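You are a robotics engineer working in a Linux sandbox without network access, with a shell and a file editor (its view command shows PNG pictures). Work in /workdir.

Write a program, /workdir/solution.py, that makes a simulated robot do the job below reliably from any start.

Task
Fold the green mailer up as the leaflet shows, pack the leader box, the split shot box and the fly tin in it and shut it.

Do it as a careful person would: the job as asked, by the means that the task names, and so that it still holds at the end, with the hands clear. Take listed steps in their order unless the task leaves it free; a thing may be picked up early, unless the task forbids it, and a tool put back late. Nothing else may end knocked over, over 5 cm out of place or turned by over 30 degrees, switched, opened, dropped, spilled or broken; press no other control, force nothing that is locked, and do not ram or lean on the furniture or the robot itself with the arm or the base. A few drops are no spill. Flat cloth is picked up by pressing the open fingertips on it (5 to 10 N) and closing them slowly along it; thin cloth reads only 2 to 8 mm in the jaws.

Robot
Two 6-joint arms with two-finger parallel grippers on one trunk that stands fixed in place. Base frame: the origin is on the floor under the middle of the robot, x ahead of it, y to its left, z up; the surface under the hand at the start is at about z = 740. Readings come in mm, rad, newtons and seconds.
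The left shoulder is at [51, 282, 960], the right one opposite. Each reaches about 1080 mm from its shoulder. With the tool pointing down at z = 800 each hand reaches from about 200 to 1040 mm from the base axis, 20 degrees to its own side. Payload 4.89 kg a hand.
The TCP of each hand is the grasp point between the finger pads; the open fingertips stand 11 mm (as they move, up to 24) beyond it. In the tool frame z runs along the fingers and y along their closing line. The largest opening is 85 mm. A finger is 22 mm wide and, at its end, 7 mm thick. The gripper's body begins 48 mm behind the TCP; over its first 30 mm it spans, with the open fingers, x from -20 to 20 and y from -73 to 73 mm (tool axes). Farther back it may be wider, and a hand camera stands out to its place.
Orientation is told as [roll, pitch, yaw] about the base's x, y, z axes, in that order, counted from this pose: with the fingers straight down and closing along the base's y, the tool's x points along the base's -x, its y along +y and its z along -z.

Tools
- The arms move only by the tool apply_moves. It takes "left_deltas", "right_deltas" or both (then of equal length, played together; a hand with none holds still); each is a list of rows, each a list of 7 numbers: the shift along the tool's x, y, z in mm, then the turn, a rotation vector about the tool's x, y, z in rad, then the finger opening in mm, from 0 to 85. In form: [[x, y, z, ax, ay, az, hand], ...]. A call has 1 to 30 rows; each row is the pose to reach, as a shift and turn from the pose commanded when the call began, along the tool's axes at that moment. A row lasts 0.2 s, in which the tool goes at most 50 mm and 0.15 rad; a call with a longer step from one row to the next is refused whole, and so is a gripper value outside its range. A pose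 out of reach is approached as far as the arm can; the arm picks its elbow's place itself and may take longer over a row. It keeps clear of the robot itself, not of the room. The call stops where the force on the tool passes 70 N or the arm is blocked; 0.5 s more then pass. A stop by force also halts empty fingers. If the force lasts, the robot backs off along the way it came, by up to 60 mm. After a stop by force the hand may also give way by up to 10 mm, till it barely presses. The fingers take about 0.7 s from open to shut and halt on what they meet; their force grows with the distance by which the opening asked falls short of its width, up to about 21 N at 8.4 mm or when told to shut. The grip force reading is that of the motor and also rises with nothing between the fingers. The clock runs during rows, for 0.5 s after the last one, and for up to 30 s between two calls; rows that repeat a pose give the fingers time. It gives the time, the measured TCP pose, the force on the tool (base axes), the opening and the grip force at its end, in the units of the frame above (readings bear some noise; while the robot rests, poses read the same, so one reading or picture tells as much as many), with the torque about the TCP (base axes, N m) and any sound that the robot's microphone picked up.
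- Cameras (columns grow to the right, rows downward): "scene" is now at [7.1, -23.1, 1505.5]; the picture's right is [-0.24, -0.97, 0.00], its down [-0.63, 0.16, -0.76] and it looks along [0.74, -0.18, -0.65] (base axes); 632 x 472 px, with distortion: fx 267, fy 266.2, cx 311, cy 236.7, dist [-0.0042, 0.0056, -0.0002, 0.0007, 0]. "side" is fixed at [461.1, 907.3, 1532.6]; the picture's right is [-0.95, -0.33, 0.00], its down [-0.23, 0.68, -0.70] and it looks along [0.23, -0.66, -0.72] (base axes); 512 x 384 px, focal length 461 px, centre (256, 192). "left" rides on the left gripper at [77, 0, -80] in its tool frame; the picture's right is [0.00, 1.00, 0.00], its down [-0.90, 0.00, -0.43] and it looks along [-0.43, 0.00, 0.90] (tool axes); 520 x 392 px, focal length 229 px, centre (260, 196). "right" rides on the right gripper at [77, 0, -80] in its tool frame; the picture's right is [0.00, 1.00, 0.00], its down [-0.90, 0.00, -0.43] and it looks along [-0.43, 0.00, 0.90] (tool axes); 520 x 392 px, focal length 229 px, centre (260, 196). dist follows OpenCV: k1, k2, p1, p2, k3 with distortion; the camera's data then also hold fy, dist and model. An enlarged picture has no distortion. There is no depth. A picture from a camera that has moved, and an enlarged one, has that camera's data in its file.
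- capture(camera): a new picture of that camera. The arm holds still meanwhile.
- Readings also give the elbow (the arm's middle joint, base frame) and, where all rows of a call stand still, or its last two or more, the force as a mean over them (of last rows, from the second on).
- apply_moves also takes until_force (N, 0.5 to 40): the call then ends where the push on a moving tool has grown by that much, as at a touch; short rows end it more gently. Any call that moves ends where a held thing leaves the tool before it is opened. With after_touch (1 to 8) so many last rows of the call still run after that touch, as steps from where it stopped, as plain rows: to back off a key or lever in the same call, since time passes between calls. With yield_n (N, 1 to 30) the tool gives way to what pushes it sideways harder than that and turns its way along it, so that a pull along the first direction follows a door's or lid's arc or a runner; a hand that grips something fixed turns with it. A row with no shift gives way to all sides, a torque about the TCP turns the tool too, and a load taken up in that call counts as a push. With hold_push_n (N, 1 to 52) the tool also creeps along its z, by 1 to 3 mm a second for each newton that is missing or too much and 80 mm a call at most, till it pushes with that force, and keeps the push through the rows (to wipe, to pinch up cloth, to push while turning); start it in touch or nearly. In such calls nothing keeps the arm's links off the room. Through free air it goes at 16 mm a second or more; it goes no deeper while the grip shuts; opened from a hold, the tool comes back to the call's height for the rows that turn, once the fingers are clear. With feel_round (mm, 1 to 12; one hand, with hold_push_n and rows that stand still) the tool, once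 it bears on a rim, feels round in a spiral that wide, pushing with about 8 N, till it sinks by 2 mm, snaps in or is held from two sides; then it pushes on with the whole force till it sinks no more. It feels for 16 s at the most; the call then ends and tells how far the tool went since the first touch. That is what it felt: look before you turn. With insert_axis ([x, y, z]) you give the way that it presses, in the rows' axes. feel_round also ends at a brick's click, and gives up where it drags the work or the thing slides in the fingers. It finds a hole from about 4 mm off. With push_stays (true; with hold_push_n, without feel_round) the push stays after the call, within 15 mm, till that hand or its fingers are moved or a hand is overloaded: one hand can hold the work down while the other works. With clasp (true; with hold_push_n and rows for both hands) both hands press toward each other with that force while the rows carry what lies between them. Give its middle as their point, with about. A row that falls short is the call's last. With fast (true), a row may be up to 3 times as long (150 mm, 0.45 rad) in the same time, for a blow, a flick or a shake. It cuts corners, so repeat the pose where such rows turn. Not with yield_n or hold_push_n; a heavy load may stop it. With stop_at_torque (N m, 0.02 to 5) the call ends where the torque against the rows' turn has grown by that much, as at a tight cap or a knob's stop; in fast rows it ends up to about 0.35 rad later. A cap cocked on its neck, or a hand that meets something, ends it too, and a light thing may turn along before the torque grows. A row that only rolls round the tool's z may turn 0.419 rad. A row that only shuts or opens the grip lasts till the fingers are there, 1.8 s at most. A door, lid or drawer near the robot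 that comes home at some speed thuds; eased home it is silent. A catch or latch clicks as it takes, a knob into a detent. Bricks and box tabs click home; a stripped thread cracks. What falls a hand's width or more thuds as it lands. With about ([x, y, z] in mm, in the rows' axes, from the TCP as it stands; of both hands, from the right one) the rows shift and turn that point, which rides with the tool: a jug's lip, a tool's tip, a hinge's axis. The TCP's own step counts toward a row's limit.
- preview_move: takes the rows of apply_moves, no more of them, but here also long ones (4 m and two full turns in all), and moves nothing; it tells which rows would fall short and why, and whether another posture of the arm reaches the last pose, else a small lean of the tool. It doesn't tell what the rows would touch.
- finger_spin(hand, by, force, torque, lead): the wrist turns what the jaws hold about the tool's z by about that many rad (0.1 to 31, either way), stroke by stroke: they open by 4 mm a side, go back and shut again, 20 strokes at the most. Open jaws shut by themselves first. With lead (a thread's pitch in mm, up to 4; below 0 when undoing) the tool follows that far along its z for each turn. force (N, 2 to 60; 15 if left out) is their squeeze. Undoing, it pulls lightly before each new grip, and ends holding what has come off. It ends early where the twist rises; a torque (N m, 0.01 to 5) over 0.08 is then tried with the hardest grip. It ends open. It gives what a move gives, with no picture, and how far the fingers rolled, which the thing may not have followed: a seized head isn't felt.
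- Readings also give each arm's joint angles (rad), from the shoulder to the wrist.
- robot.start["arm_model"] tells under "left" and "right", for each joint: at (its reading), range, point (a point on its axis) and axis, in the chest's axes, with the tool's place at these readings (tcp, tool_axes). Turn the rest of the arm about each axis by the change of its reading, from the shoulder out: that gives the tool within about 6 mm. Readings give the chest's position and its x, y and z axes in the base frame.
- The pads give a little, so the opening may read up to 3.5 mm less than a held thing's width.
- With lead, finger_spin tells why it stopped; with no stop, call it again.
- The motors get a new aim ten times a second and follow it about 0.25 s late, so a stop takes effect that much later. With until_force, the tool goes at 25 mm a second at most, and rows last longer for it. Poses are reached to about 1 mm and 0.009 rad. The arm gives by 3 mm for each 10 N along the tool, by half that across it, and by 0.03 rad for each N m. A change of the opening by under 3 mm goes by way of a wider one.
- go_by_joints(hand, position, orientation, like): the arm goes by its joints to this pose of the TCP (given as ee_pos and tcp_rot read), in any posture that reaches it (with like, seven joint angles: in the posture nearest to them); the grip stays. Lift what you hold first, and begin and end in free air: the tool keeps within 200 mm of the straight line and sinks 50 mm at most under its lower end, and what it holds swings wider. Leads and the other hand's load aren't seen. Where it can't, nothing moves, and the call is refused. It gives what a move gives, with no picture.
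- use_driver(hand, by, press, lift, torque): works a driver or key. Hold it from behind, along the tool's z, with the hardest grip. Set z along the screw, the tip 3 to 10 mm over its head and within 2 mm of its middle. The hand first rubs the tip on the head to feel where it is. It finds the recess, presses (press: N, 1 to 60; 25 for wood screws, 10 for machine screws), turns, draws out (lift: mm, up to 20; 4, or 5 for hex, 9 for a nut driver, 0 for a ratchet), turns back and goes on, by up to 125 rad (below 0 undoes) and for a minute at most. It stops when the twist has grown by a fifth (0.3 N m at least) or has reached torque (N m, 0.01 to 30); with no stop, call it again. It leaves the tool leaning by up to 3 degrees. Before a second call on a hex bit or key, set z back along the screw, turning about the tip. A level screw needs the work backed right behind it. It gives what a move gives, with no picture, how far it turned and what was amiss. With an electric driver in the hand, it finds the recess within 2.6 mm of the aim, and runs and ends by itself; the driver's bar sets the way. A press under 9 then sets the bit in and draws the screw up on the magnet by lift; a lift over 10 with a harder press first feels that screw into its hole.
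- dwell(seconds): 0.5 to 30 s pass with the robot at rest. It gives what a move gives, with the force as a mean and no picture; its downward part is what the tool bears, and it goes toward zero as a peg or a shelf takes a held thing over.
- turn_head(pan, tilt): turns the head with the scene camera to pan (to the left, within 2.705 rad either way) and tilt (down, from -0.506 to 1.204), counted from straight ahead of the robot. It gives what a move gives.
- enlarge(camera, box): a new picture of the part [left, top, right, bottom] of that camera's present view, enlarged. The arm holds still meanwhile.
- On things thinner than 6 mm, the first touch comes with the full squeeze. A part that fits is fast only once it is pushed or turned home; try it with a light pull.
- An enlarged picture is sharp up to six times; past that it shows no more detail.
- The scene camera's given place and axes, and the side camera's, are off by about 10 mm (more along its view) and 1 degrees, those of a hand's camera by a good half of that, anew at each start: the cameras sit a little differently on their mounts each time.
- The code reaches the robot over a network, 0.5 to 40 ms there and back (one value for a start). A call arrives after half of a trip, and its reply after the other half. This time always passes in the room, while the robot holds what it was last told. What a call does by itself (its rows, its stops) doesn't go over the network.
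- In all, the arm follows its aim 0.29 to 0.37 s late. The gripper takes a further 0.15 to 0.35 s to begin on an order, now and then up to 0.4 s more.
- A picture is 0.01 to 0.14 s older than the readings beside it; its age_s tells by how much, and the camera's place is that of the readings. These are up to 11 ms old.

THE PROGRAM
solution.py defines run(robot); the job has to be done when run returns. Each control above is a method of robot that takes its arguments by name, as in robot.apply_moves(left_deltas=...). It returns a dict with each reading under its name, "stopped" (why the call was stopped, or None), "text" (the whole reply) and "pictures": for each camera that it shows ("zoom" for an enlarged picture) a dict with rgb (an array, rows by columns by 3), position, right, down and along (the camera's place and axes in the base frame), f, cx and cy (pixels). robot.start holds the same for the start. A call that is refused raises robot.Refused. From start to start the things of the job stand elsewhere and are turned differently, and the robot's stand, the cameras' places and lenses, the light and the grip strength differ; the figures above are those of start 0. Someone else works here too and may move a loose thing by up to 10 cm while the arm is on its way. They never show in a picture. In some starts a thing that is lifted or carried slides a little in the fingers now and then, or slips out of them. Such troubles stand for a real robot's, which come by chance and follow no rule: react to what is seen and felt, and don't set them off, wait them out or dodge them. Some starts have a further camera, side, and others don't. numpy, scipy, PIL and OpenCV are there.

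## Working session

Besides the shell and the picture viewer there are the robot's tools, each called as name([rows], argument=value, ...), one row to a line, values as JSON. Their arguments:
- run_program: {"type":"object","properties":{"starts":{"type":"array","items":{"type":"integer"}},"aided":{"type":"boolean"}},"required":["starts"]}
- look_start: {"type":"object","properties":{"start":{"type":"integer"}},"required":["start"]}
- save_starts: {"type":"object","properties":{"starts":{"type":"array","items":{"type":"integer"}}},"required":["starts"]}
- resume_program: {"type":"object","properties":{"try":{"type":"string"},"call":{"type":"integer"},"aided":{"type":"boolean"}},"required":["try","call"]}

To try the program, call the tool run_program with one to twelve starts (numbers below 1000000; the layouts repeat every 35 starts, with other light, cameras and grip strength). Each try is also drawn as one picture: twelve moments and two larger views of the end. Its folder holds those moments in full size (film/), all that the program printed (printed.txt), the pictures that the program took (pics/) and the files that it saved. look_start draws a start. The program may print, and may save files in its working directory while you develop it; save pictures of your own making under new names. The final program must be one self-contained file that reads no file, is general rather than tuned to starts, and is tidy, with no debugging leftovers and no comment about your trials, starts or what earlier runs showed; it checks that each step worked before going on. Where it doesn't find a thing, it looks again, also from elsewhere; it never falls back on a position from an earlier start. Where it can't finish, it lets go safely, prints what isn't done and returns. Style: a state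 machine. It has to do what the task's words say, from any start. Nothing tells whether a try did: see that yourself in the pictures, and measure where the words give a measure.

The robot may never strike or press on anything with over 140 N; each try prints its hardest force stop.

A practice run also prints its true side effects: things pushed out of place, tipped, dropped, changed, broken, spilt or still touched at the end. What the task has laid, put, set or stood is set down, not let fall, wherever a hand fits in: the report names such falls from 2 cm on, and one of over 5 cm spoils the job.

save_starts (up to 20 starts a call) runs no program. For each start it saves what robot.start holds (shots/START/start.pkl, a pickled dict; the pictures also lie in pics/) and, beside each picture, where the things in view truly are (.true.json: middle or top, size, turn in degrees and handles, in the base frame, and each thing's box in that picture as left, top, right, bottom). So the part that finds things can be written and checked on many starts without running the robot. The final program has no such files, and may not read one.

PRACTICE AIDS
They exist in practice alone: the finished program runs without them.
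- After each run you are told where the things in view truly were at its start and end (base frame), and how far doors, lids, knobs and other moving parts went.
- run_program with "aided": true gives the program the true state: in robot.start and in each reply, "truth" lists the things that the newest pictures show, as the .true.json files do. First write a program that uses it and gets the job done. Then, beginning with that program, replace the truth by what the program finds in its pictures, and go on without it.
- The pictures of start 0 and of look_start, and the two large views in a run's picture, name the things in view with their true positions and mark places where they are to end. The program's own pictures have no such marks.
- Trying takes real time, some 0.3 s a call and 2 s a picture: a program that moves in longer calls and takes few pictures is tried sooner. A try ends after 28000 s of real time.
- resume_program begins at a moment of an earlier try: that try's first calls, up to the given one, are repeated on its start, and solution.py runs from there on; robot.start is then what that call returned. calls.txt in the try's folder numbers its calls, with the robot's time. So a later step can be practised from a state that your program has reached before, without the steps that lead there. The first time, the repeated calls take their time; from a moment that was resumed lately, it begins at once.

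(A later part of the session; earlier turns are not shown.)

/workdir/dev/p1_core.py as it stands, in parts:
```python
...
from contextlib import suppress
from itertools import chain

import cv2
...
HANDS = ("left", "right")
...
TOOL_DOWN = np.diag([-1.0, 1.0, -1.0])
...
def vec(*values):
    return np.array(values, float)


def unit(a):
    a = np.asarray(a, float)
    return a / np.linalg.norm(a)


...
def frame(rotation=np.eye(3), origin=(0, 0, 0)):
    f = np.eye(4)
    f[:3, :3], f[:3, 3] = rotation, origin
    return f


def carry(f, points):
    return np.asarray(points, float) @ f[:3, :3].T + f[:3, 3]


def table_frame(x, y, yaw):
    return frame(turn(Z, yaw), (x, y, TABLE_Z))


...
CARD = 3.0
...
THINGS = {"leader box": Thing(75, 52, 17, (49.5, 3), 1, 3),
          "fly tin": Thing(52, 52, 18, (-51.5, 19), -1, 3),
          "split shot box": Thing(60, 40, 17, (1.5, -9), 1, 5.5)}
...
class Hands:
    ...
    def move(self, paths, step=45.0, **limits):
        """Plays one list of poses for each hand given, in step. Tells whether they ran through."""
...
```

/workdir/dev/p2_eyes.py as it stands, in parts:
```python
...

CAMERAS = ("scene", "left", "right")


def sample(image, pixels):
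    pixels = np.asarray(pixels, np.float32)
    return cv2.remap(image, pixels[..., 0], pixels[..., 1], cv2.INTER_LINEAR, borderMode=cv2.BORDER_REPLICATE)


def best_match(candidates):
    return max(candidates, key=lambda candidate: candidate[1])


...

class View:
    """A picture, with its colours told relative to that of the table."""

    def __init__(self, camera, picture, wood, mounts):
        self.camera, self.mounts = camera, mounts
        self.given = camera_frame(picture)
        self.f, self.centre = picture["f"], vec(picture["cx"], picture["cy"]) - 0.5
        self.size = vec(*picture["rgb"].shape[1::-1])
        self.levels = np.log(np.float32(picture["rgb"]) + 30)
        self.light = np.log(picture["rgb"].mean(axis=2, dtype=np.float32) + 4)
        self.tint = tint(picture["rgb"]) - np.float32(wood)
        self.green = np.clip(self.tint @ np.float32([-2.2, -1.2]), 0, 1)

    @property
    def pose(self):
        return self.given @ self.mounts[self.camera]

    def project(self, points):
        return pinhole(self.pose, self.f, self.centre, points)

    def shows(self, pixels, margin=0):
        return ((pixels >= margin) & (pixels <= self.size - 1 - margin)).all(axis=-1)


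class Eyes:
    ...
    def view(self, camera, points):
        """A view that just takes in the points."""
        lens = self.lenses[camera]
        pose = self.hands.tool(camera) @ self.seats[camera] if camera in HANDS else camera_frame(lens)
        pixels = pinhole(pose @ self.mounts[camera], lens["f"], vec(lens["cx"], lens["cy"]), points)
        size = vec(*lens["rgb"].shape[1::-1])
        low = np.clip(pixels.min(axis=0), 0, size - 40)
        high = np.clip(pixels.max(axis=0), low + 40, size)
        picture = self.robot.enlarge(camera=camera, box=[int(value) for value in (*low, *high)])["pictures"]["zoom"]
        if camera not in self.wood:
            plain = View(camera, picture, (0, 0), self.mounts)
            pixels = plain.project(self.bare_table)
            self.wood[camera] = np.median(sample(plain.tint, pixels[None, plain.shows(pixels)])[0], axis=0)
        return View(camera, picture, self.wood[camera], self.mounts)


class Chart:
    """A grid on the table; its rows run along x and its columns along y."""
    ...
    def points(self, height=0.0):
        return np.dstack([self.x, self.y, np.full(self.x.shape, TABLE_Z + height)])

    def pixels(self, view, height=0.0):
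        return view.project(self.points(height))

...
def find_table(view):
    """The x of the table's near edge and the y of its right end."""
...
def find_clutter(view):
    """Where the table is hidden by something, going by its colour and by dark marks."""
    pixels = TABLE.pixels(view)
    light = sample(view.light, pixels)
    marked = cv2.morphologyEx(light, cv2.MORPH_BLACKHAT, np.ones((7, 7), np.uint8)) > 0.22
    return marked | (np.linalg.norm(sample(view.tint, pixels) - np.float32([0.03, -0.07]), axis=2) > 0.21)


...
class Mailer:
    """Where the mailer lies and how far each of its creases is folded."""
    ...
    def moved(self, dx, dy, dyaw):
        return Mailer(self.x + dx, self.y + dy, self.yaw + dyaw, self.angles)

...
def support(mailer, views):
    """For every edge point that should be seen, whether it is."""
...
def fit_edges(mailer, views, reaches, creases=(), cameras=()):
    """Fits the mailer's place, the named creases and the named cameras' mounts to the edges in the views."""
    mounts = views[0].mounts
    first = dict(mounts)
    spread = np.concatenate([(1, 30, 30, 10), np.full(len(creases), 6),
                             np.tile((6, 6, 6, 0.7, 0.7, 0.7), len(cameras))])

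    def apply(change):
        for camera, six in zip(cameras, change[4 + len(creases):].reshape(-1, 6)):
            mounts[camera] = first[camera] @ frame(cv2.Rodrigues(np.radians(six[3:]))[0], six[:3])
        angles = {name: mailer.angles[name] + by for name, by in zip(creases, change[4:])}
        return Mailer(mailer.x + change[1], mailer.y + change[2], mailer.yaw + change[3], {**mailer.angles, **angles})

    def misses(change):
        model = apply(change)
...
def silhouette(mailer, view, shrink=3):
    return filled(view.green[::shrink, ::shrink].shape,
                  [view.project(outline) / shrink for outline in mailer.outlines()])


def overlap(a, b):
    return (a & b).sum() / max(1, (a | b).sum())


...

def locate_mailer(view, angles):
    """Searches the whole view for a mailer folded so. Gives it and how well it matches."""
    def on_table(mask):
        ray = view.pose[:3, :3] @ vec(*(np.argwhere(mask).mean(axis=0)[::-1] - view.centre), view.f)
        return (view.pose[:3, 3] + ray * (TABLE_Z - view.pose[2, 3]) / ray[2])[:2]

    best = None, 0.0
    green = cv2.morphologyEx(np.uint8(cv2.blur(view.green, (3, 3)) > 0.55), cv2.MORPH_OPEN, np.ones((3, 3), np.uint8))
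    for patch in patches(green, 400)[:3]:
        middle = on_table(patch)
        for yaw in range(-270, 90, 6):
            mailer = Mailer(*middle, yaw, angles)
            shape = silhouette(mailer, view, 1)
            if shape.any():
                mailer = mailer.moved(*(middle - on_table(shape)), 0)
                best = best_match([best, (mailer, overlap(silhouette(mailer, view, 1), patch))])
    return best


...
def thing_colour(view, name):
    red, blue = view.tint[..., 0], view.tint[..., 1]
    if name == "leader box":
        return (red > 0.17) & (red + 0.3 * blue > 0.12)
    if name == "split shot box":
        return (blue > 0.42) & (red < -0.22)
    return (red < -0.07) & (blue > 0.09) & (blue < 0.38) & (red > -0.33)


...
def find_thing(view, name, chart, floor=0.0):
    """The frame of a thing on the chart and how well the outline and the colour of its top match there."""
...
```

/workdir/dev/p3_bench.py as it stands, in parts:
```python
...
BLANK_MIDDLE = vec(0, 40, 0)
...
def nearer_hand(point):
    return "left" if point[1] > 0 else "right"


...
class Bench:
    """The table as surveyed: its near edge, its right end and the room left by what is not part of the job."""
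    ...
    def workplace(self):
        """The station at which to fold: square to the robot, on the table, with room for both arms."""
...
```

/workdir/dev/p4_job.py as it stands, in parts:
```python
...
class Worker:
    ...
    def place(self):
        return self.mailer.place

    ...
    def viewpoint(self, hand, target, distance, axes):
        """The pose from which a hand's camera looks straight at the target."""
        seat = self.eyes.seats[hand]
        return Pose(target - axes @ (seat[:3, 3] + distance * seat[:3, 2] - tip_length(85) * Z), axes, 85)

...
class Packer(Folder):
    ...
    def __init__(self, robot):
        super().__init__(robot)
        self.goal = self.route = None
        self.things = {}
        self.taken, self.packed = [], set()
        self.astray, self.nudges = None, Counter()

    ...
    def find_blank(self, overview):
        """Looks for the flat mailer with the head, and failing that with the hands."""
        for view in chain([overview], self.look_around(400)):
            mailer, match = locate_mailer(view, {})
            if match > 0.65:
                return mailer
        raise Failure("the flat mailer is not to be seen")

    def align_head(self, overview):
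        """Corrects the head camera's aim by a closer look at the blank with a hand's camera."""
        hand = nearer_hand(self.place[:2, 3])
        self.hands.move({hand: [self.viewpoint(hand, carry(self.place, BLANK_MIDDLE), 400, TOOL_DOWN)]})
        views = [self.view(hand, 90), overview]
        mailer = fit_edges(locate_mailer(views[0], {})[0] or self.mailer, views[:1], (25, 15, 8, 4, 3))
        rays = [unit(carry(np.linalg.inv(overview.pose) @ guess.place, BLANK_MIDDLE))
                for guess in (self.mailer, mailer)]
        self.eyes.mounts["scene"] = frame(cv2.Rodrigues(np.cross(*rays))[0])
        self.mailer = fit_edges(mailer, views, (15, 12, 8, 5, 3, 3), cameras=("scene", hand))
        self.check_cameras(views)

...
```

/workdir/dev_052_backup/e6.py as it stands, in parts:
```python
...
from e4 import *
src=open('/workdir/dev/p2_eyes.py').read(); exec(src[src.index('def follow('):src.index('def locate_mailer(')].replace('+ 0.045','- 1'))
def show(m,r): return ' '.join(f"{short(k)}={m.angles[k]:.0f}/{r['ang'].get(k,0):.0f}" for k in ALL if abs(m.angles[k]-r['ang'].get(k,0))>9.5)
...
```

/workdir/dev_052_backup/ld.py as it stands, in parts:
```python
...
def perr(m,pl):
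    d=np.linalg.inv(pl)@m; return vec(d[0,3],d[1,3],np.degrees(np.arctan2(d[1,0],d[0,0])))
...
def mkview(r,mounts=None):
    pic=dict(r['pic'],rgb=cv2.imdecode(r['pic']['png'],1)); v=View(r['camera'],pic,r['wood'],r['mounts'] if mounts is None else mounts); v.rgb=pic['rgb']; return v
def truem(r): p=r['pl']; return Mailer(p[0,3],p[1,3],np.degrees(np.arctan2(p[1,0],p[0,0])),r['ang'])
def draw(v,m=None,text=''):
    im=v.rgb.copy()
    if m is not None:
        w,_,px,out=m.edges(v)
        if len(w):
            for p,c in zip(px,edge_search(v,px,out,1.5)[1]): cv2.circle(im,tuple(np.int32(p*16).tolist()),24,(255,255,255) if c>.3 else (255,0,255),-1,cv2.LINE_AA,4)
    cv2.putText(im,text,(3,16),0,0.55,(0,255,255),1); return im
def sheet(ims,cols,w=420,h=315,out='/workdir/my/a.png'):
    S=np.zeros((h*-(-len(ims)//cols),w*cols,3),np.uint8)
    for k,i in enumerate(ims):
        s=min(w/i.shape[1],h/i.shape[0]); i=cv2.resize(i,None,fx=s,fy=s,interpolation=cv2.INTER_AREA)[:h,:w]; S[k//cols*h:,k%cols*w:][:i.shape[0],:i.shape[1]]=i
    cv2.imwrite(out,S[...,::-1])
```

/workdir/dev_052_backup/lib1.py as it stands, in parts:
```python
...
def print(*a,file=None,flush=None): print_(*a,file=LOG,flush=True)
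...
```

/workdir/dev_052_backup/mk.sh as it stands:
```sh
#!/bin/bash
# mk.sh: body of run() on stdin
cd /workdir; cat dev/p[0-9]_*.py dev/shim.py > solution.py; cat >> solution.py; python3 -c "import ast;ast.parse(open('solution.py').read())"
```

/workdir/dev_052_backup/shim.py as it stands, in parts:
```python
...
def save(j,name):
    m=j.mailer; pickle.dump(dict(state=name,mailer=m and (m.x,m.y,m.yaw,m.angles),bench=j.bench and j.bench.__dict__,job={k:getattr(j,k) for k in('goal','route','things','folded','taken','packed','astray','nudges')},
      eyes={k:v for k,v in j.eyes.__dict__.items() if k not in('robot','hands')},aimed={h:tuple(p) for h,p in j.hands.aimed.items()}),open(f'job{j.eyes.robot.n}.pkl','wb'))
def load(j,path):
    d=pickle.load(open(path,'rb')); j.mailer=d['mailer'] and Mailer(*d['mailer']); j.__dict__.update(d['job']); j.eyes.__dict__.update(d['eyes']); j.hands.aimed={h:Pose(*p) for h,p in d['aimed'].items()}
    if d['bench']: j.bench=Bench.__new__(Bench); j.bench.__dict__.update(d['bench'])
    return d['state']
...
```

```bash
cd /workdir; cp solution.py dev/final_054.py; ls runs/054_start5007/pics | grep png | head -20; python3 -c "
from PIL import Image
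import glob
fs=sorted(glob.glob('runs/054_start5007/pics/*.png'))
z=[f for f in fs if 'zoom' in f][:2]
o=[f for f in fs if '000_' in f and 'side' not in f]
W=Image.new('RGB',(1500,950))
for i,f in enumerate(z):
    im=Image.open(f); print(im.size); im.thumbnail((750,560)); W.paste(im,(i*750,0))
for i,f in enumerate(o):
    im=Image.open(f); im.thumbnail((500,380)); W.paste(im,(i*500,570))
W.save('my/a.png')
"
```

```text
000_left.png
000_right.png
000_scene.png
000_side.png
002_scene.png
004_zoom.png
007_zoom.png
010_scene.png
012_zoom.png
015_zoom.png
018_scene.png
020_zoom.png
023_zoom.png
026_scene.png
028_zoom.png
031_zoom.png
034_scene.png
036_zoom.png
039_zoom.png
042_scene.png
(632, 472)
(520, 392)
```

View /workdir/my/a.png

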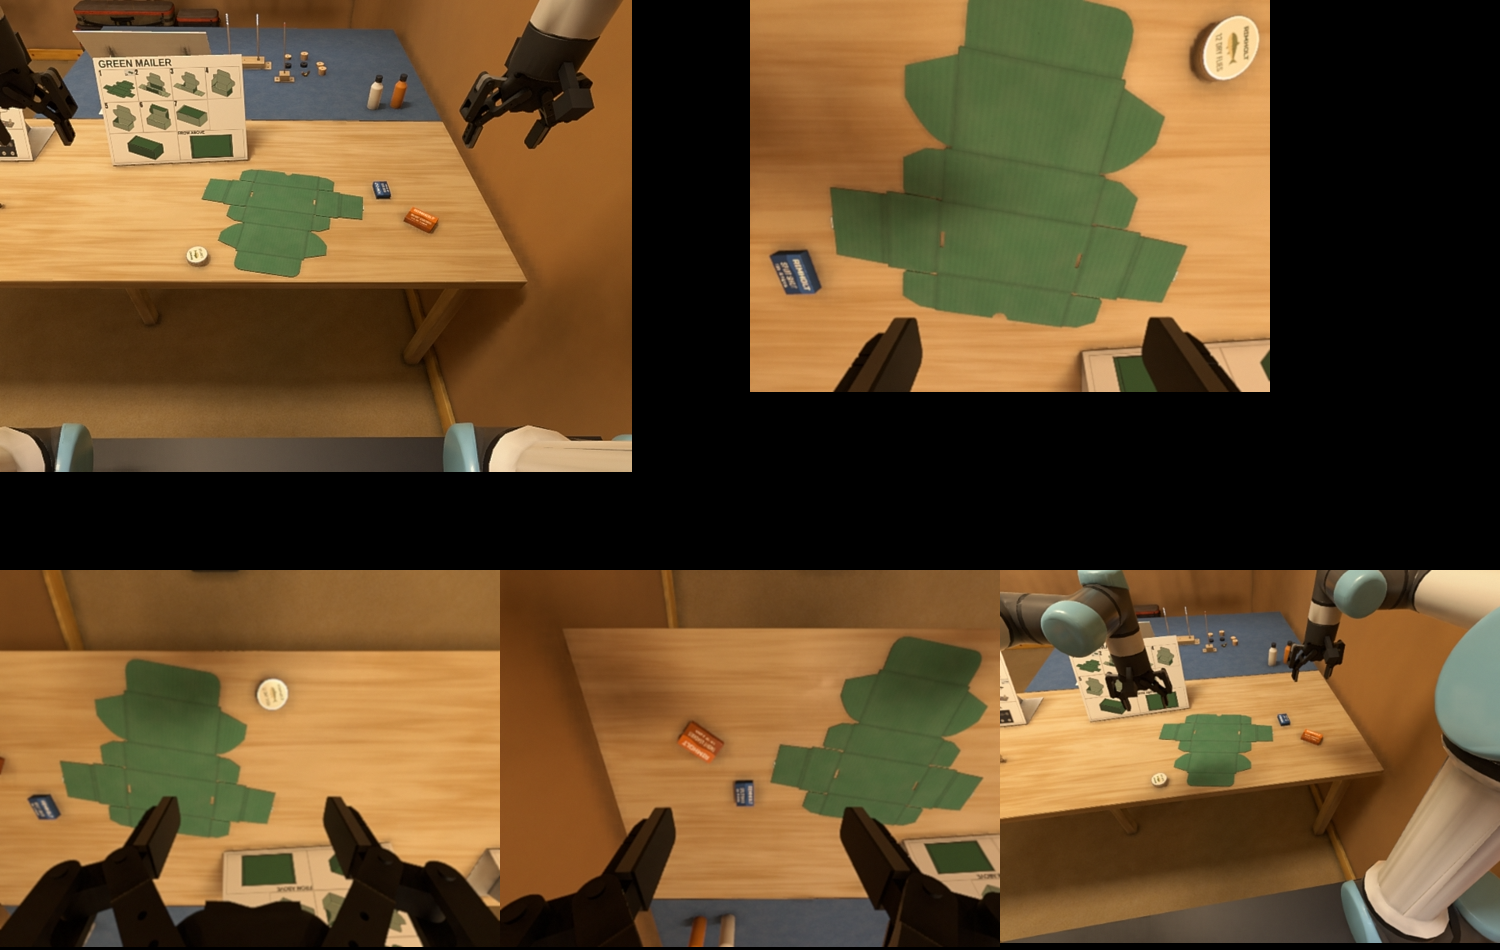

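```bash
cd /workdir; cat runs/054_start5007/pics/007_zoom.json; echo; cat dev/ld.py; cat dev/e9.py; cat > dev/e10.py <<'E'
import json,glob,sys
exec(''.join(open(f).read() for f in sorted(glob.glob('/workdir/dev/p[0-9]_*.py'))))
np.set_printoptions(precision=2,suppress=True)
def pic(f):
    d=json.load(open(f[:-4]+'.json')); d=d.get('camera',d) if isinstance(d.get('camera'),dict) else d; d['rgb']=cv2.imread(f)[...,::-1]; return d
bare=Chart((600,-500),(1000,300),10).points().reshape(-1,3)
for d in sorted(glob.glob('/workdir/runs/054_*')):
    out=[]
    for f in sorted(glob.glob(d+'/pics/*zoom.png'))[:2]:
        v=View('scene',pic(f),(0,0),{'scene':np.eye(4)}); p=v.project(bare); t=sample(v.tint,p[None,v.shows(p)])[0]
        out+=[np.median(t,axis=0),f'{(t[:,0]<-0.02).mean():.2f}']
    print(d[-14:],*out)
E
python3 dev/e10.py
```

```text
{"position": [638.8, -15.6, 1101.2], "right": [-0.0005, 1.0, -0.0006], "down": [0.9028, 0.0007, 0.4301], "along": [0.4301, -0.0003, -0.9028], "f": 294.4, "cx": 271.6, "cy": 252.3, "age_s": 0.028}
import pickle,glob,time,sys
exec(open('/workdir/dev/chk.py').read()); np.set_printoptions(precision=1,linewidth=200)
SHORT={'front wall':'F','back wall':'B','lid':'lid','tuck flap':'T'}
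def short(n): return SHORT.get(n,''.join(w[0] for w in n.split()))
def perr(m,pl):
    d=np.linalg.inv(pl)@m; return vec(d[0,3],d[1,3],np.degrees(np.arctan2(d[1,0],d[0,0])))
def recs(run): return [pickle.load(open(f,'rb')) for f in sorted(glob.glob(f'/workdir/runs/{run:03d}_*/v*.pkl'))]
def mkview(r,mounts=None):
    pic=dict(r['pic'],rgb=cv2.imdecode(r['pic']['png'],1)); v=View(r['camera'],pic,r['wood'],r['mounts'] if mounts is None else mounts); v.rgb=pic['rgb']; return v
def truem(r): p=r['pl']; return Mailer(p[0,3],p[1,3],np.degrees(np.arctan2(p[1,0],p[0,0])),r['ang'])
def draw(v,m=None,text=''):
    im=v.rgb.copy()
    if m is not None:
        w,_,px,out=m.edges(v)
        if len(w):
            for p,c in zip(px,edge_search(v,px,out,1.5)[1]): cv2.circle(im,tuple(np.int32(p*16).tolist()),24,(255,255,255) if c>.3 else (255,0,255),-1,cv2.LINE_AA,4)
    cv2.putText(im,text,(3,16),0,0.55,(0,255,255),1); return im
def sheet(ims,cols,w=420,h=315,out='/workdir/my/a.png'):
    S=np.zeros((h*-(-len(ims)//cols),w*cols,3),np.uint8)
    for k,i in enumerate(ims):
        s=min(w/i.shape[1],h/i.shape[0]); i=cv2.resize(i,None,fx=s,fy=s,interpolation=cv2.INTER_AREA)[:h,:w]; S[k//cols*h:,k%cols*w:][:i.shape[0],:i.shape[1]]=i
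    cv2.imwrite(out,S[...,::-1])
import sys; sys.path.insert(0,'/workdir/dev')
from ld import *
def six(m): return np.r_[m[:3,3],np.degrees(cv2.Rodrigues(m[:3,:3])[0].ravel())]
for d in sorted(glob.glob('/workdir/runs/050_*')+glob.glob('/workdir/runs/042_*')):
    R=[pickle.load(open(f,'rb')) for f in sorted(glob.glob(d+'/v*.pkl'))[:2]]; pl=R[0]['pl']
    M={c:np.eye(4) for c in CAMERAS}; s,h=[mkview(r,M) for r in R]
    a=fit_edges(locate_mailer(s,{})[0],[s],(15,8,4,3))
    b,k=locate_mailer(h,{}); b=fit_edges(b,[h],(15,8,4,3))
    old=fit_edges(a,[s,h],(30,20,12,8,5,3,3),cameras=('scene',h.camera)); so=support(old,[s,h]).mean()
    M.update({c:np.eye(4) for c in CAMERAS})
    ra,rb=[unit(carry(np.linalg.inv(s.pose)@m.place,BLANK_MIDDLE)) for m in (a,b)]
    M['scene']=frame(cv2.Rodrigues(np.cross(ra,rb))[0])
    new=fit_edges(b,[s,h],(15,12,8,5,3,3),cameras=('scene',h.camera))
    print(d[-8:],'scene',perr(a.place,pl),'hand',f'{k:.2f}',perr(b.place,pl),'old',perr(old.place,pl),f'{so:.2f}','new',perr(new.place,pl),f'{support(new,[s,h]).mean():.2f}')
/054_start1001 [ 0.26 -0.46] 0.33 [ 0.23 -0.46] 0.44
054_start10025 [ 0.25 -0.46] 0.31 [ 0.28 -0.49] 0.31
054_start11030 [ 0.22 -0.44] 0.34 [ 0.23 -0.44] 0.38
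054_start12036 [ 0.22 -0.47] 0.32 [ 0.29 -0.49] 0.33
/054_start2002 [ 0.28 -0.46] 0.35 [ 0.29 -0.48] 0.39
/054_start3003 [ 0.27 -0.52] 0.34 [ 0.25 -0.55] 0.41
/054_start4005 [ 0.22 -0.44] 0.33 [ 0.23 -0.47] 0.32
/054_start5007 [ 0.25 -0.51] 0.39 [ 0.31 -0.54] 0.40
/054_start6011 [ 0.33 -0.56] 0.27 [ 0.4 -0.6] 0.35
/054_start7013 [ 0.26 -0.46] 0.34 [ 0.21 -0.47] 0.33
/054_start8017 [ 0.36 -0.58] 0.30 [ 0.31 -0.55] 0.34
/054_start9019 [ 0.23 -0.41] 0.20 [ 0.26 -0.45] 0.21
```

```bash
cd /workdir; cat dev/chk.py | head -5; cat > dev/e10.py <<'E'
import sys,json; sys.path.insert(0,'/workdir/dev')
from ld import *
def six(m): return np.r_[m[:3,3],np.degrees(cv2.Rodrigues(m[:3,:3])[0].ravel())]
def pic(f):
    d=json.load(open(f[:-4]+'.json')); d['rgb']=np.ascontiguousarray(cv2.imread(f)[...,::-1]); return d
bare=Chart((600,-500),(1000,300),10).points().reshape(-1,3)
def load(d):
    M={c:np.eye(4) for c in CAMERAS}; V=[]
    for c,f in zip(('scene','right'),sorted(glob.glob(d+'/pics/*zoom.png'))[:2]):
        v=View(c,pic(f),(0,0),M); p=v.project(bare); w=np.median(sample(v.tint,p[None,v.shows(p)])[0],axis=0)
        v=View(c,pic(f),w,M); v.rgb=pic(f)['rgb']; V.append(v)
    return M,V
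if __name__=='__main__':
    M,(s,h)=load('/workdir/runs/054_start5007'); pl=table_frame(805,-32,80); ims=[]
    a,k=locate_mailer(s,{}); print(k,perr(a.place,pl)); a=fit_edges(a,[s],(15,8,4,3)); print(perr(a.place,pl),support(a,[s]).mean()); ims.append(draw(s,a,'scene alone'))
    b,k=locate_mailer(h,{}); print(k,perr(b.place,pl)); b=fit_edges(b,[h],(25,15,8,4,3)); print(perr(b.place,pl),support(b,[h]).mean()); ims.append(draw(h,b,'hand alone'))
    ra,rb=[unit(carry(np.linalg.inv(s.pose)@m.place,BLANK_MIDDLE)) for m in (a,b)]
    M['scene']=frame(cv2.Rodrigues(np.cross(ra,rb))[0])
    new=fit_edges(b,[h,s],(15,12,8,5,3,3),cameras=('scene','right')); print(perr(new.place,pl),support(new,[s]).mean(),support(new,[h]).mean(),six(M['scene']),six(M['right']))
    ims+=[draw(s,new,'joint'),draw(h,new,'joint')]
    sheet(ims,2,640,480)
E
python3 dev/e10.py
```

```text
"""dry run of Job stages with a fake robot; reports how near the gripper comes to panels"""
import glob,numpy as np
exec(''.join(open(f).read() for f in sorted(glob.glob('/workdir/dev/p[0-9]_*.py'))))
np.set_printoptions(precision=0,suppress=True)
def body_points(gap):
0.8926754343860996 [ 21.3 -41.   -2. ]
[ 18.2 -41.4  -0.6] 0.13452914798206278
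0.763879414545411 [ 44.4 100.2 124. ]
[ 39.8 113.1 127.7] 0.08982035928143713
[ 39.5 110.6 130.2] 0.07281553398058252 0.10714285714285714 [-1.3  2.6  0.9 -4.  -0.5  0.3] [-1.3  1.4  0.1 -0.  -0.1 -0.3]
```

View /workdir/my/a.png

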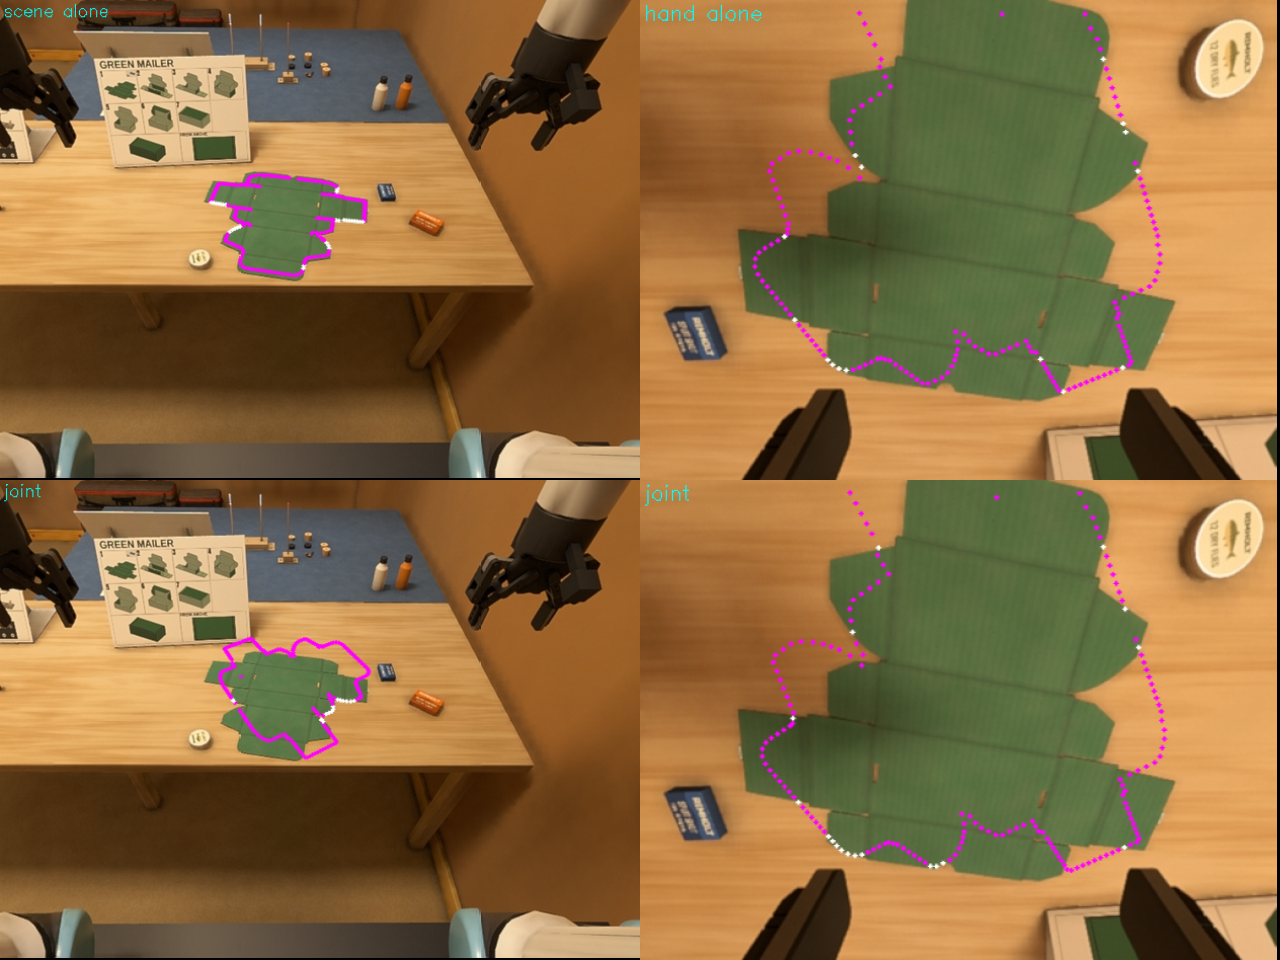

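```bash
cd /workdir; python3 - <<'E'
def rep(p,a,b):
    s=open(p).read(); assert s.count(a)==1,a; open(p,'w').write(s.replace(a,b))
rep('dev/p2_eyes.py','''def locate_mailer(view, angles):
    """Searches the whole view for a mailer folded so. Gives it and how well it matches."""
    def on_table(mask):
        ray = view.pose[:3, :3] @ vec(*(np.argwhere(mask).mean(axis=0)[::-1] - view.centre), view.f)
''','''def locate_mailer(view, angles, yaws=range(-270, 90, 6)):
    """Searches the whole view for a mailer folded so. Gives it and how well it matches."""
    def on_table(mask):
        moments = cv2.moments(np.uint8(mask))
        ray = view.pose[:3, :3] @ vec(*(vec(moments["m10"], moments["m01"]) / moments["m00"] - view.centre), view.f)
''')
rep('dev/p2_eyes.py','''        for yaw in range(-270, 90, 6):
            mailer = Mailer(*middle, yaw, angles)
            shape = silhouette(mailer, view, 1)
            if shape.any():
                mailer = mailer.moved(*(middle - on_table(shape)), 0)
                best = best_match([best, (mailer, overlap(silhouette(mailer, view, 1), patch))])
''','''        for yaw in yaws:
            mailer = Mailer(*middle, yaw, angles)
            for _ in range(5):
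                shape = silhouette(mailer, view, 1)
                if shape.any():
                    best = best_match([best, (mailer, overlap(shape, patch))])
                    mailer = mailer.moved(*(middle - on_table(shape)), 0)
''')
rep('dev/p2_eyes.py','''            self.wood[camera] = np.median(sample(plain.tint, pixels[None, plain.shows(pixels)])[0], axis=0)
''','''            self.wood[camera] = wood_tint(sample(plain.tint, pixels[None, plain.shows(pixels)])[0])
''')
rep('dev/p2_eyes.py','''class View:
''','''def wood_tint(tints):
    """The table's tint, from samples among which many may be of the green card."""
    return np.median(tints[tints[:, 0] > np.percentile(tints[:, 0], 80) - 0.25], axis=0)


class View:
''')
E
cat > dev/e11.py <<'E'
import sys,json; sys.path.insert(0,'/workdir/dev')
from e10 import *
from multiprocessing import Pool
TRUE={1001:(758,-212,-65),2002:(819,-82,146),3003:(769,71,-170),4005:(666,-58,-102),5007:(805,-32,80),6011:(623,82,-70),7013:(684,-109,-145),8017:(805,-32,80),9019:(544,1,-82),10025:(666,-58,-102),11030:(765,-19,-124),12036:(668,-9,-121)}
def one(d):
    cv2.setNumThreads(1)
    M={c:np.eye(4) for c in CAMERAS}; V=[]; W=[]
    pk=sorted(glob.glob(d+'/v*.pkl'))
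    pl=pickle.load(open(pk[0],'rb'))['pl'] if pk else table_frame(*TRUE[int(d.split('start')[1])])
    for c,f in zip(('scene','right'),sorted(glob.glob(d+'/pics/*zoom.png'))[:2]):
        v=View(c,pic(f),(0,0),M); p=v.project(bare); t=sample(v.tint,p[None,v.shows(p)])[0]; w=wood_tint(t); W.append(100*(w-np.median(t,axis=0)))
        V.append(View(c,pic(f),w,M))
    s,h=V; t0=time.time()
    a,ka=locate_mailer(s,{}); dt=time.time()-t0; a=fit_edges(a,[s],(15,8,4,3))
    b0,k0=locate_mailer(h,{}); wrong=locate_mailer(h,{},np.arange(30,330,6)+a.yaw)[1]
    b,k=locate_mailer(h,{},[a.yaw]); b=fit_edges(b,[h],(25,15,8,4,3))
    ra,rb=[unit(carry(np.linalg.inv(s.pose)@m.place,BLANK_MIDDLE)) for m in (a,b)]
    M['scene']=frame(cv2.Rodrigues(np.cross(ra,rb))[0])
    new=fit_edges(b,[h,s],(15,12,8,5,3,3),cameras=('scene','right'))
    return f"{d.split('/')[-1]:15} {ka:.2f} {np.linalg.norm(perr(a.place,pl)[:2]):3.0f} | hand {k0:.2f} {k:.2f} wrong {wrong:.2f} | {perr(new.place,pl)} {support(new,[s]).mean():.2f} {support(new,[h]).mean():.2f} z{M['scene'][2,3]:.0f} dw{np.ravel(W).round()} {dt:.1f}s"
if __name__=='__main__':
    D=sorted(sum([glob.glob(f'/workdir/runs/{n}_*') for n in sys.argv[1:]],[]))
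    for r in Pool(4).map(one,D): print(r)
E
nproc; python3 dev/e11.py 050 052 054
```

```text
2
050_start106    0.92  16 | hand 0.94 0.97 wrong 0.73 | [-1.6 -2.   0.9] 0.83 0.95 z13 dw[ 3. -3.  3. -3.] 2.9s
050_start109    0.93  27 | hand 0.90 0.91 wrong 0.74 | [ 1.6 -0.8 -0.2] 0.88 0.92 z-9 dw[ 2. -2.  3. -4.] 2.1s
050_start111    0.95   8 | hand 0.94 0.94 wrong 0.80 | [-9.7 -2.8 -0.2] 0.82 0.94 z-4 dw[ 2. -2.  3. -3.] 3.0s
050_start113    0.94  16 | hand 0.92 0.97 wrong 0.74 | [ 4.1 -3.8 -0.6] 0.80 0.96 z5 dw[ 2. -4. 10. -3.] 2.8s
050_start117    0.95  24 | hand 0.94 0.97 wrong 0.74 | [ 2.2 -6.9  0.2] 0.81 0.92 z-3 dw[ 2. -3.  3. -2.] 3.0s
050_start120    0.87  52 | hand 0.93 0.93 wrong 0.74 | [5.7 3.5 0.2] 0.62 0.93 z-11 dw[ 1. -1.  3. -4.] 2.0s
050_start121    0.95  27 | hand 0.97 0.98 wrong 0.73 | [-0.5 -2.3 -0.3] 0.80 0.99 z-1 dw[ 2. -3.  3. -3.] 3.0s
050_start125    0.96  15 | hand 0.96 0.98 wrong 0.73 | [-4.2  1.6  0.8] 0.85 0.97 z-5 dw[ 2. -2.  3. -3.] 2.9s
050_start126    0.83  48 | hand 0.98 0.97 wrong 0.74 | [ 1.5 11.3 -0.2] 0.69 0.92 z-10 dw[ 1. -2.  3. -4.] 1.9s
050_start127    0.93  27 | hand 0.94 0.95 wrong 0.75 | [-8.9  2.5  0.2] 0.85 0.89 z8 dw[ 3. -4.  4. -5.] 3.0s
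052_start109    0.93  27 | hand 0.90 0.91 wrong 0.74 | [ 1.3 -1.  -0.2] 0.87 0.91 z-9 dw[ 2. -2.  2. -4.] 2.0s
052_start120    0.87  52 | hand 0.93 0.93 wrong 0.74 | [5.4 3.2 0.2] 0.62 0.94 z-11 dw[ 1. -1.  3. -4.] 1.8s
052_start128    0.96  10 | hand 0.97 0.95 wrong 0.74 | [-6.9  4.8  0.2] 0.82 0.96 z5 dw[ 1. -2.  2. -3.] 2.8s
052_start129    0.94  20 | hand 0.94 0.93 wrong 0.73 | [-1.8  6.1  0.3] 0.87 0.96 z-2 dw[ 1. -1.  1. -1.] 2.9s
052_start130    0.96  22 | hand 0.88 0.88 wrong 0.73 | [ 1.  -0.5  0.6] 0.93 0.86 z4 dw[ 3. -2.  3. -3.] 2.9s
052_start131    0.96  29 | hand 0.93 0.94 wrong 0.74 | [ 6.4  6.7 -0.2] 0.77 0.99 z-12 dw[ 2. -3.  3. -2.] 2.8s
052_start132    0.97   4 | hand 0.96 0.96 wrong 0.74 | [ 0.4  3.3 -0.2] 0.81 0.96 z0 dw[ 1. -2.  2. -3.] 2.7s
052_start133    0.96  14 | hand 0.92 0.95 wrong 0.74 | [ 2.4  4.4 -0.2] 0.93 0.97 z3 dw[ 3. -3.  4. -4.] 1.8s
052_start134    0.96  13 | hand 0.93 0.94 wrong 0.74 | [-3.4  0.6  0.4] 0.93 0.99 z-0 dw[ 3. -1.  4. -2.] 2.8s
052_start136    0.98  10 | hand 0.95 0.95 wrong 0.74 | [ 3.2 -0.5  0.4] 0.85 0.92 z6 dw[ 2. -2.  2. -3.] 2.9s
052_start138    0.93  24 | hand 0.92 0.93 wrong 0.74 | [4.8 2.8 0.5] 0.78 0.95 z-5 dw[ 2. -3.  3. -3.] 2.7s
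052_start139    0.97  11 | hand 0.98 0.98 wrong 0.74 | [ 1.8 -2.6  0.4] 0.73 0.98 z3 dw[ 3. -3.  3. -4.] 2.8s
054_start1001   0.96  35 | hand 0.96 0.98 wrong 0.74 | [-3.6  6.9 -0. ] 0.86 0.99 z-5 dw[ 1. -2.  4. -4.] 2.9s
054_start10025  0.93   7 | hand 0.97 0.96 wrong 0.73 | [5.8 4.5 0.2] 0.70 0.95 z-11 dw[ 2. -2.  2. -3.] 1.8s
054_start11030  0.93  22 | hand 0.90 0.91 wrong 0.73 | [-0.5  6.7 -0.7] 0.80 0.86 z1 dw[ 4. -2.  4. -3.] 2.7s
054_start12036  0.95  12 | hand 0.96 0.96 wrong 0.74 | [-2.9 -7.2  0.8] 0.83 0.86 z0 dw[ 2. -2.  2. -3.] 2.6s
054_start2002   0.95  17 | hand 0.93 0.98 wrong 0.74 | [ 2.  -3.8  0.1] 0.88 0.97 z-1 dw[ 2. -2.  3. -3.] 2.7s
054_start3003   0.96  25 | hand 0.93 0.95 wrong 0.74 | [ 3.8 -4.8 -0.2] 0.91 0.95 z1 dw[ 2. -3.  7. -4.] 1.8s
054_start4005   0.95  13 | hand 0.97 0.95 wrong 0.73 | [ 3.6  1.3 -0.6] 0.74 0.98 z-9 dw[ 2. -2.  2. -3.] 2.7s
054_start5007   0.89  47 | hand 0.94 0.95 wrong 0.76 | [2.9 9.8 0.1] 0.80 0.93 z13 dw[ 5. -6.  4. -3.] 2.7s
054_start6011   0.94  25 | hand 0.93 0.96 wrong 0.74 | [-5.6 -1.2  0.4] 0.82 0.97 z5 dw[ 2. -2.  4. -3.] 2.7s
054_start7013   0.96  15 | hand 0.93 0.93 wrong 0.74 | [ 3.9  5.5 -0.1] 0.77 0.87 z-2 dw[ 2. -1.  8. -2.] 2.6s
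054_start8017   0.96  15 | hand 0.91 0.92 wrong 0.75 | [-2.5 10.5 -0.3] 0.84 0.88 z1 dw[ 3. -3.  3. -3.] 1.3s
054_start9019   0.95  22 | hand 0.95 0.98 wrong 0.73 | [-0.3 -2.7 -0. ] 0.86 0.95 z3 dw[ 1. -1.  1. -2.] 2.7s
```

```bash
cd /workdir; python3 - <<'E'
def rep(p,a,b):
    s=open(p).read(); assert s.count(a)==1,a; open(p,'w').write(s.replace(a,b))
p='dev/p2_eyes.py'
rep(p,'''CAMERAS = ("scene", "left", "right")
''','''CAMERAS = ("scene", "left", "right")

# About how far a camera may sit from its given pose: along its own three axes, then about them.
MOUNT_PLAY = {"scene": (10, 10, 25, 1, 1, 1), **dict.fromkeys(HANDS, (6, 6, 6, 0.7, 0.7, 0.7))}
''')
rep(p,'''    spread = np.concatenate([(1, 30, 30, 10), np.full(len(creases), 6),
                             np.tile((6, 6, 6, 0.7, 0.7, 0.7), len(cameras))])
''','''    spread = np.concatenate([(1, 30, 30, 10), np.full(len(creases), 6), *(MOUNT_PLAY[camera] for camera in cameras)])
''')
rep(p,"np.float32([0.03, -0.07])","np.float32([0.01, -0.05])")
rep(p,"(red > 0.17) & (red + 0.3 * blue > 0.12)","(red > 0.15) & (red + 0.3 * blue > 0.11)")
rep(p,"(blue > 0.42) & (red < -0.22)","(blue > 0.44) & (red < -0.24)")
rep(p,"(red < -0.07) & (blue > 0.09) & (blue < 0.38) & (red > -0.33)","(red < -0.09) & (blue > 0.11) & (blue < 0.4) & (red > -0.35)")
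E
cat dev/e5.py; cat > dev/e12.py <<'E'
import sys,json; sys.path.insert(0,'/workdir/dev')
from e10 import *
from multiprocessing import Pool
def one(d):
    cv2.setNumThreads(1)
    R=[pickle.load(open(f,'rb')) for f in sorted(glob.glob(d+'/v*.pkl'))]
    M={c:np.eye(4) for c in CAMERAS}; W={}
    for r in R[:2]:
        v=mkview(dict(r,wood=(0,0)),M); p=v.project(bare); W[r['camera']]=wood_tint(sample(v.tint,p[None,v.shows(p)])[0])
    mk=lambda r,M=None: mkview(dict(r,wood=W.get(r['camera'],r['wood'])),M)
    s,h=[mk(r,M) for r in R[:2]]; pl=R[0]['pl']
    a=fit_edges(locate_mailer(s,{})[0],[s],(15,8,4,3))
    b=fit_edges(locate_mailer(h,{},[a.yaw])[0],[h],(25,15,8,4,3))
    ra,rb=[unit(carry(np.linalg.inv(s.pose)@m.place,BLANK_MIDDLE)) for m in (a,b)]
    M['scene']=frame(cv2.Rodrigues(np.cross(ra,rb))[0])
    new=fit_edges(b,[h,s],(15,12,8,5,3,3),cameras=('scene',h.camera))
    out=f"{d.split('/')[-1]:13} {perr(new.place,pl)} {support(new,[s]).mean():.2f} {support(new,[h]).mean():.2f} z{M['scene'][2,3]:.0f}"
    edge,end=find_table(s); th={}
    for n in THINGS:
        l,k=find_thing(s,n,Chart((edge,end),(1060,620),2.0)); th[n]=l; out+=f" {n[0]}{k:.2f}/{np.linalg.norm(l[:2,3]-R[0]['th'][n][:2,3]):.0f}"
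    out+=f" goal{Bench(s,new,th).workplace()[:2].round()}"
    C=[r for r in R if r['tag'].startswith('calib')][:9]; V=[mk(r,M) for r in C]
    m=fit_edges(truem(C[0]),V[:1],(15,8,4,3)); m=fit_edges(m,V,(20,12,8,5,3,3,2),cameras=CAMERAS)
    nxt=next(r for r in R if r['tag'].startswith('check where'))
    out+=f" | cal {perr(m.place,C[0]['pl'])} was {perr(table_frame(*nxt['belief'][:3]),C[0]['pl'])} {support(m,V[:1]).mean():.2f} {support(m,V).mean():.2f}"
    r=[r for r in R if r['tag']=='check the packing'][-1]; v=mk(r); c=r['pl'][:2,3]
    out+=' in '+' '.join(f"{find_thing(v,n,Chart(c-115,c+115,1.0),CARD)[1]:.2f}" for n in THINGS)
    return out
if __name__=='__main__':
    D=sorted(sum([glob.glob(f'/workdir/runs/{n}*') for n in sys.argv[1:]],[]))
    for r in Pool(2).imap(one,D): print(r,flush=True)
E
timeout 560 python3 dev/e12.py 052 050_start11 050_start12[1-7]
```

```text
exec(open('/workdir/dev/ld.py').read())
for d in sorted(glob.glob(f'/workdir/runs/{sys.argv[1]}_*')):
    R=[pickle.load(open(f,'rb')) for f in sorted(glob.glob(d+'/v*.pkl'))]
    def err(l,r,n):
        e=perr(l,r['th'][n]); e[2]=wrapped(e[2],180)*(n!='fly tin'); return e
    C=[r for r in R if r['tag'][:4] in('pack','park') and r['camera']!='scene']
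    for k,r in enumerate(C):
        n=r['tag'][5:]; m=(160,65)[k%2]; mid=r['things'][n][:2,3]; t0=time.time()
        l,q=find_thing(mkview(r),n,Chart(mid-m,mid+m,max(.6,m/150)))
        print(d[-2:],n[:3],m,err(l,r,n),f'{q:.2f}',end='\n' if k%2 else '   ')
    for r in [r for r in R if r['tag']=='survey' and r['camera']=='scene'][::2]:
        v=mkview(r); e,end=find_table(v); t0=time.time(); o=[]
        for n in THINGS:
            l,q=find_thing(v,n,Chart((e,end),(1060,580),2.0)); o+=[n[:3],err(l,r,n),f'{q:.2f}']
        print(d[-2:],'   scene',*o,f'{time.time()-t0:.1f}s')
050_start111  [-7.7 -4.9 -0.2] 0.84 0.94 z-8 l1.18/11 f1.35/7 s1.12/10 goal[672.   0.] | cal [0.1 0.  0.1] was [0.1 0.  0.1] 0.89 0.92 in 1.34 1.27 1.08
050_start113  [ 5.1 -1.5 -0.5] 0.80 0.96 z8 l1.14/6 f1.29/6 s1.23/5 goal[722.  10.] | cal [ 0.5 -0.2  0.6] was [ 0.6 -0.2  0.6] 0.89 0.92 in 1.34 1.42 1.24
050_start117  [ 0.9 -5.1  0.1] 0.81 0.92 z-5 l1.19/8 f1.33/7 s1.20/6 goal[674.   0.] | cal [-0.1 -0.2  0.7] was [-0.1 -0.2  0.7] 0.89 0.92 in 1.36 1.38 1.13
050_start121  [-0.3 -2.7 -0.3] 0.79 0.99 z-2 l1.17/1 f1.36/1 s1.12/11 goal[671.   0.] | cal [0.8 0.4 0.5] was [0.7 0.4 0.5] 0.88 0.91 in 1.34 1.38 1.11
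050_start125  [-3.8  0.4  0.8] 0.85 0.97 z-8 l1.19/20 f1.34/5 s1.20/6 goal[670.   0.] | cal [-0.5 -0.4  0.4] was [-0.5 -0.4  0.4] 0.89 0.92 in 1.37 1.38 1.08
050_start126  [-2.8  7.1 -0.4] 0.74 0.92 z-21 l1.21/8 f1.32/11 s1.11/6 goal[674.   0.] | cal [ 0.6 -0.5 -0. ] was [ 0.7 -0.5  0. ] 0.88 0.91 in 1.34 1.33 1.04
050_start127  [-5.1 -1.2  0.2] 0.85 0.89 z13 l1.16/4 f1.32/4 s1.17/14 goal[718.  15.] | cal [ 0.3 -0.4 -0.2] was [ 0.3 -0.4 -0.2] 0.89 0.92 in 1.34 1.22 1.31
052_start109  [ 4.6 -2.6 -0.2] 0.88 0.91 z-14 l1.19/4 f1.33/4 s1.23/4 goal[669.  20.] | cal [0.5 0.2 0.5] was [0.5 0.2 0.5] 0.89 0.91 in 1.33 1.30 1.14
052_start120  [6.4 0.4 0.3] 0.65 0.94 z-19 l1.19/7 f1.33/4 s1.07/6 goal[718.   0.] | cal [ 0.3  0.4 -0.4] was [ 0.3  0.4 -0.4] 0.88 0.93 in 1.34 1.33 1.29
052_start128  [-4.8  5.4 -0. ] 0.82 0.96 z8 l1.17/8 f1.32/10 s1.17/12 goal[668.  25.] | cal [-0.9  0.4 -0.3] was [-0.9  0.4 -0.2] 0.89 0.89 in 1.34 1.20 1.29
052_start129  [-1.1  4.5  0. ] 0.86 0.96 z-4 l1.18/7 f1.20/4 s1.31/7 goal[609.  20.] | cal [-0.9 -0.   0.4] was [-0.8 -0.   0.5] 0.91 0.94 in 1.34 1.28 1.30
052_start130  [-2.8  0.8  0.6] 0.92 0.86 z8 l1.18/5 f1.33/5 s1.19/7 goal[674.  20.] | cal [0.2 1.  0.2] was [0.1 1.  0.2] 0.88 0.90 in 1.35 1.45 1.23
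052_start131  [ 3.1  0.5 -0.1] 0.81 0.99 z-21 l1.17/2 f1.37/6 s1.14/5 goal[668.  10.] | cal [-0.1  0.3  0.2] was [-0.1  0.3  0.1] 0.88 0.93 in 1.33 1.27 1.19
052_start132  [-0.2  3.9 -0. ] 0.80 0.96 z0 l1.15/5 f1.29/5 s1.23/3 goal[672.  15.] | cal [0.1 1.1 0.1] was [0.1 1.1 0.1] 0.89 0.93 in 1.34 1.33 1.18
052_start133  [-0.4  5.3 -0.3] 0.92 0.97 z5 l1.18/6 f1.29/5 s1.14/5 goal[670.  10.] | cal [ 0.2 -0.1 -0.1] was [ 0.2 -0.1 -0.1] 0.89 0.93 in 1.34 1.27 1.13
052_start134  [-4.7  0.5  0.3] 0.93 0.99 z-1 l1.18/1 f1.37/3 s1.14/3 goal[669. -30.] | cal [1.1 0.  0.6] was [1.1 0.  0.6] 0.90 0.93 in 1.34 1.13 1.15
052_start136  [1.2 3.1 0.3] 0.85 0.92 z11 l1.11/4 f1.32/6 s1.20/4 goal[672.  15.] | cal [-1.1  1.3  0. ] was [-1.1  1.3  0.1] 0.89 0.91 in 1.36 1.38 1.13
052_start138  [2.3 5.  0.5] 0.78 0.95 z-8 l1.15/4 f1.36/7 s1.20/5 goal[718.   0.] | cal [ 0.2 -0.7 -0.3] was [ 0.2 -0.7 -0.3] 0.89 0.93 in 1.35 1.21 1.18
052_start139  [ 2.3 -2.3  0.5] 0.73 0.98 z5 l1.17/4 f1.35/2 s1.21/13 goal[718.  15.] | cal [0.8 0.2 0.1] was [0.7 0.2 0.1] 0.90 0.92 in 1.36 1.39 1.14
```

```bash
cd /workdir; python3 - <<'E'
def rep(p,a,b):
    s=open(p).read(); assert s.count(a)==1,a; open(p,'w').write(s.replace(a,b))
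p='dev/p4_job.py'
rep(p,'''        hand = nearer_hand(self.place[:2, 3])
        self.hands.move({hand: [self.viewpoint(hand, carry(self.place, BLANK_MIDDLE), 400, TOOL_DOWN)]})
        views = [self.view(hand, 90), overview]
        mailer = fit_edges(locate_mailer(views[0], {})[0] or self.mailer, views[:1], (25, 15, 8, 4, 3))
''','''        hand, middle = nearer_hand(self.place[:2, 3]), carry(self.place, BLANK_MIDDLE)
        self.hands.move({hand: [self.viewpoint(hand, middle, next(self.distances), TOOL_DOWN)]})
        views = [self.view(hand, 90), overview]
        mailer, _ = locate_mailer(views[0], {}, [self.mailer.yaw])
        mailer = fit_edges(mailer or self.mailer, views[:1], (25, 15, 8, 4, 3))
''')
rep(p,'''        self.things = {}
''','''        self.distances = cycle((400, 470, 350))
        self.things = {}
''')
rep(p,"if match > 0.65:","if match > 0.7:")
rep('dev/p1_core.py',"import chain\n","import chain, cycle\n")
E
echo "STOP='raise the back wall'" | dev/mk.sh
```

```text
(no output)
```

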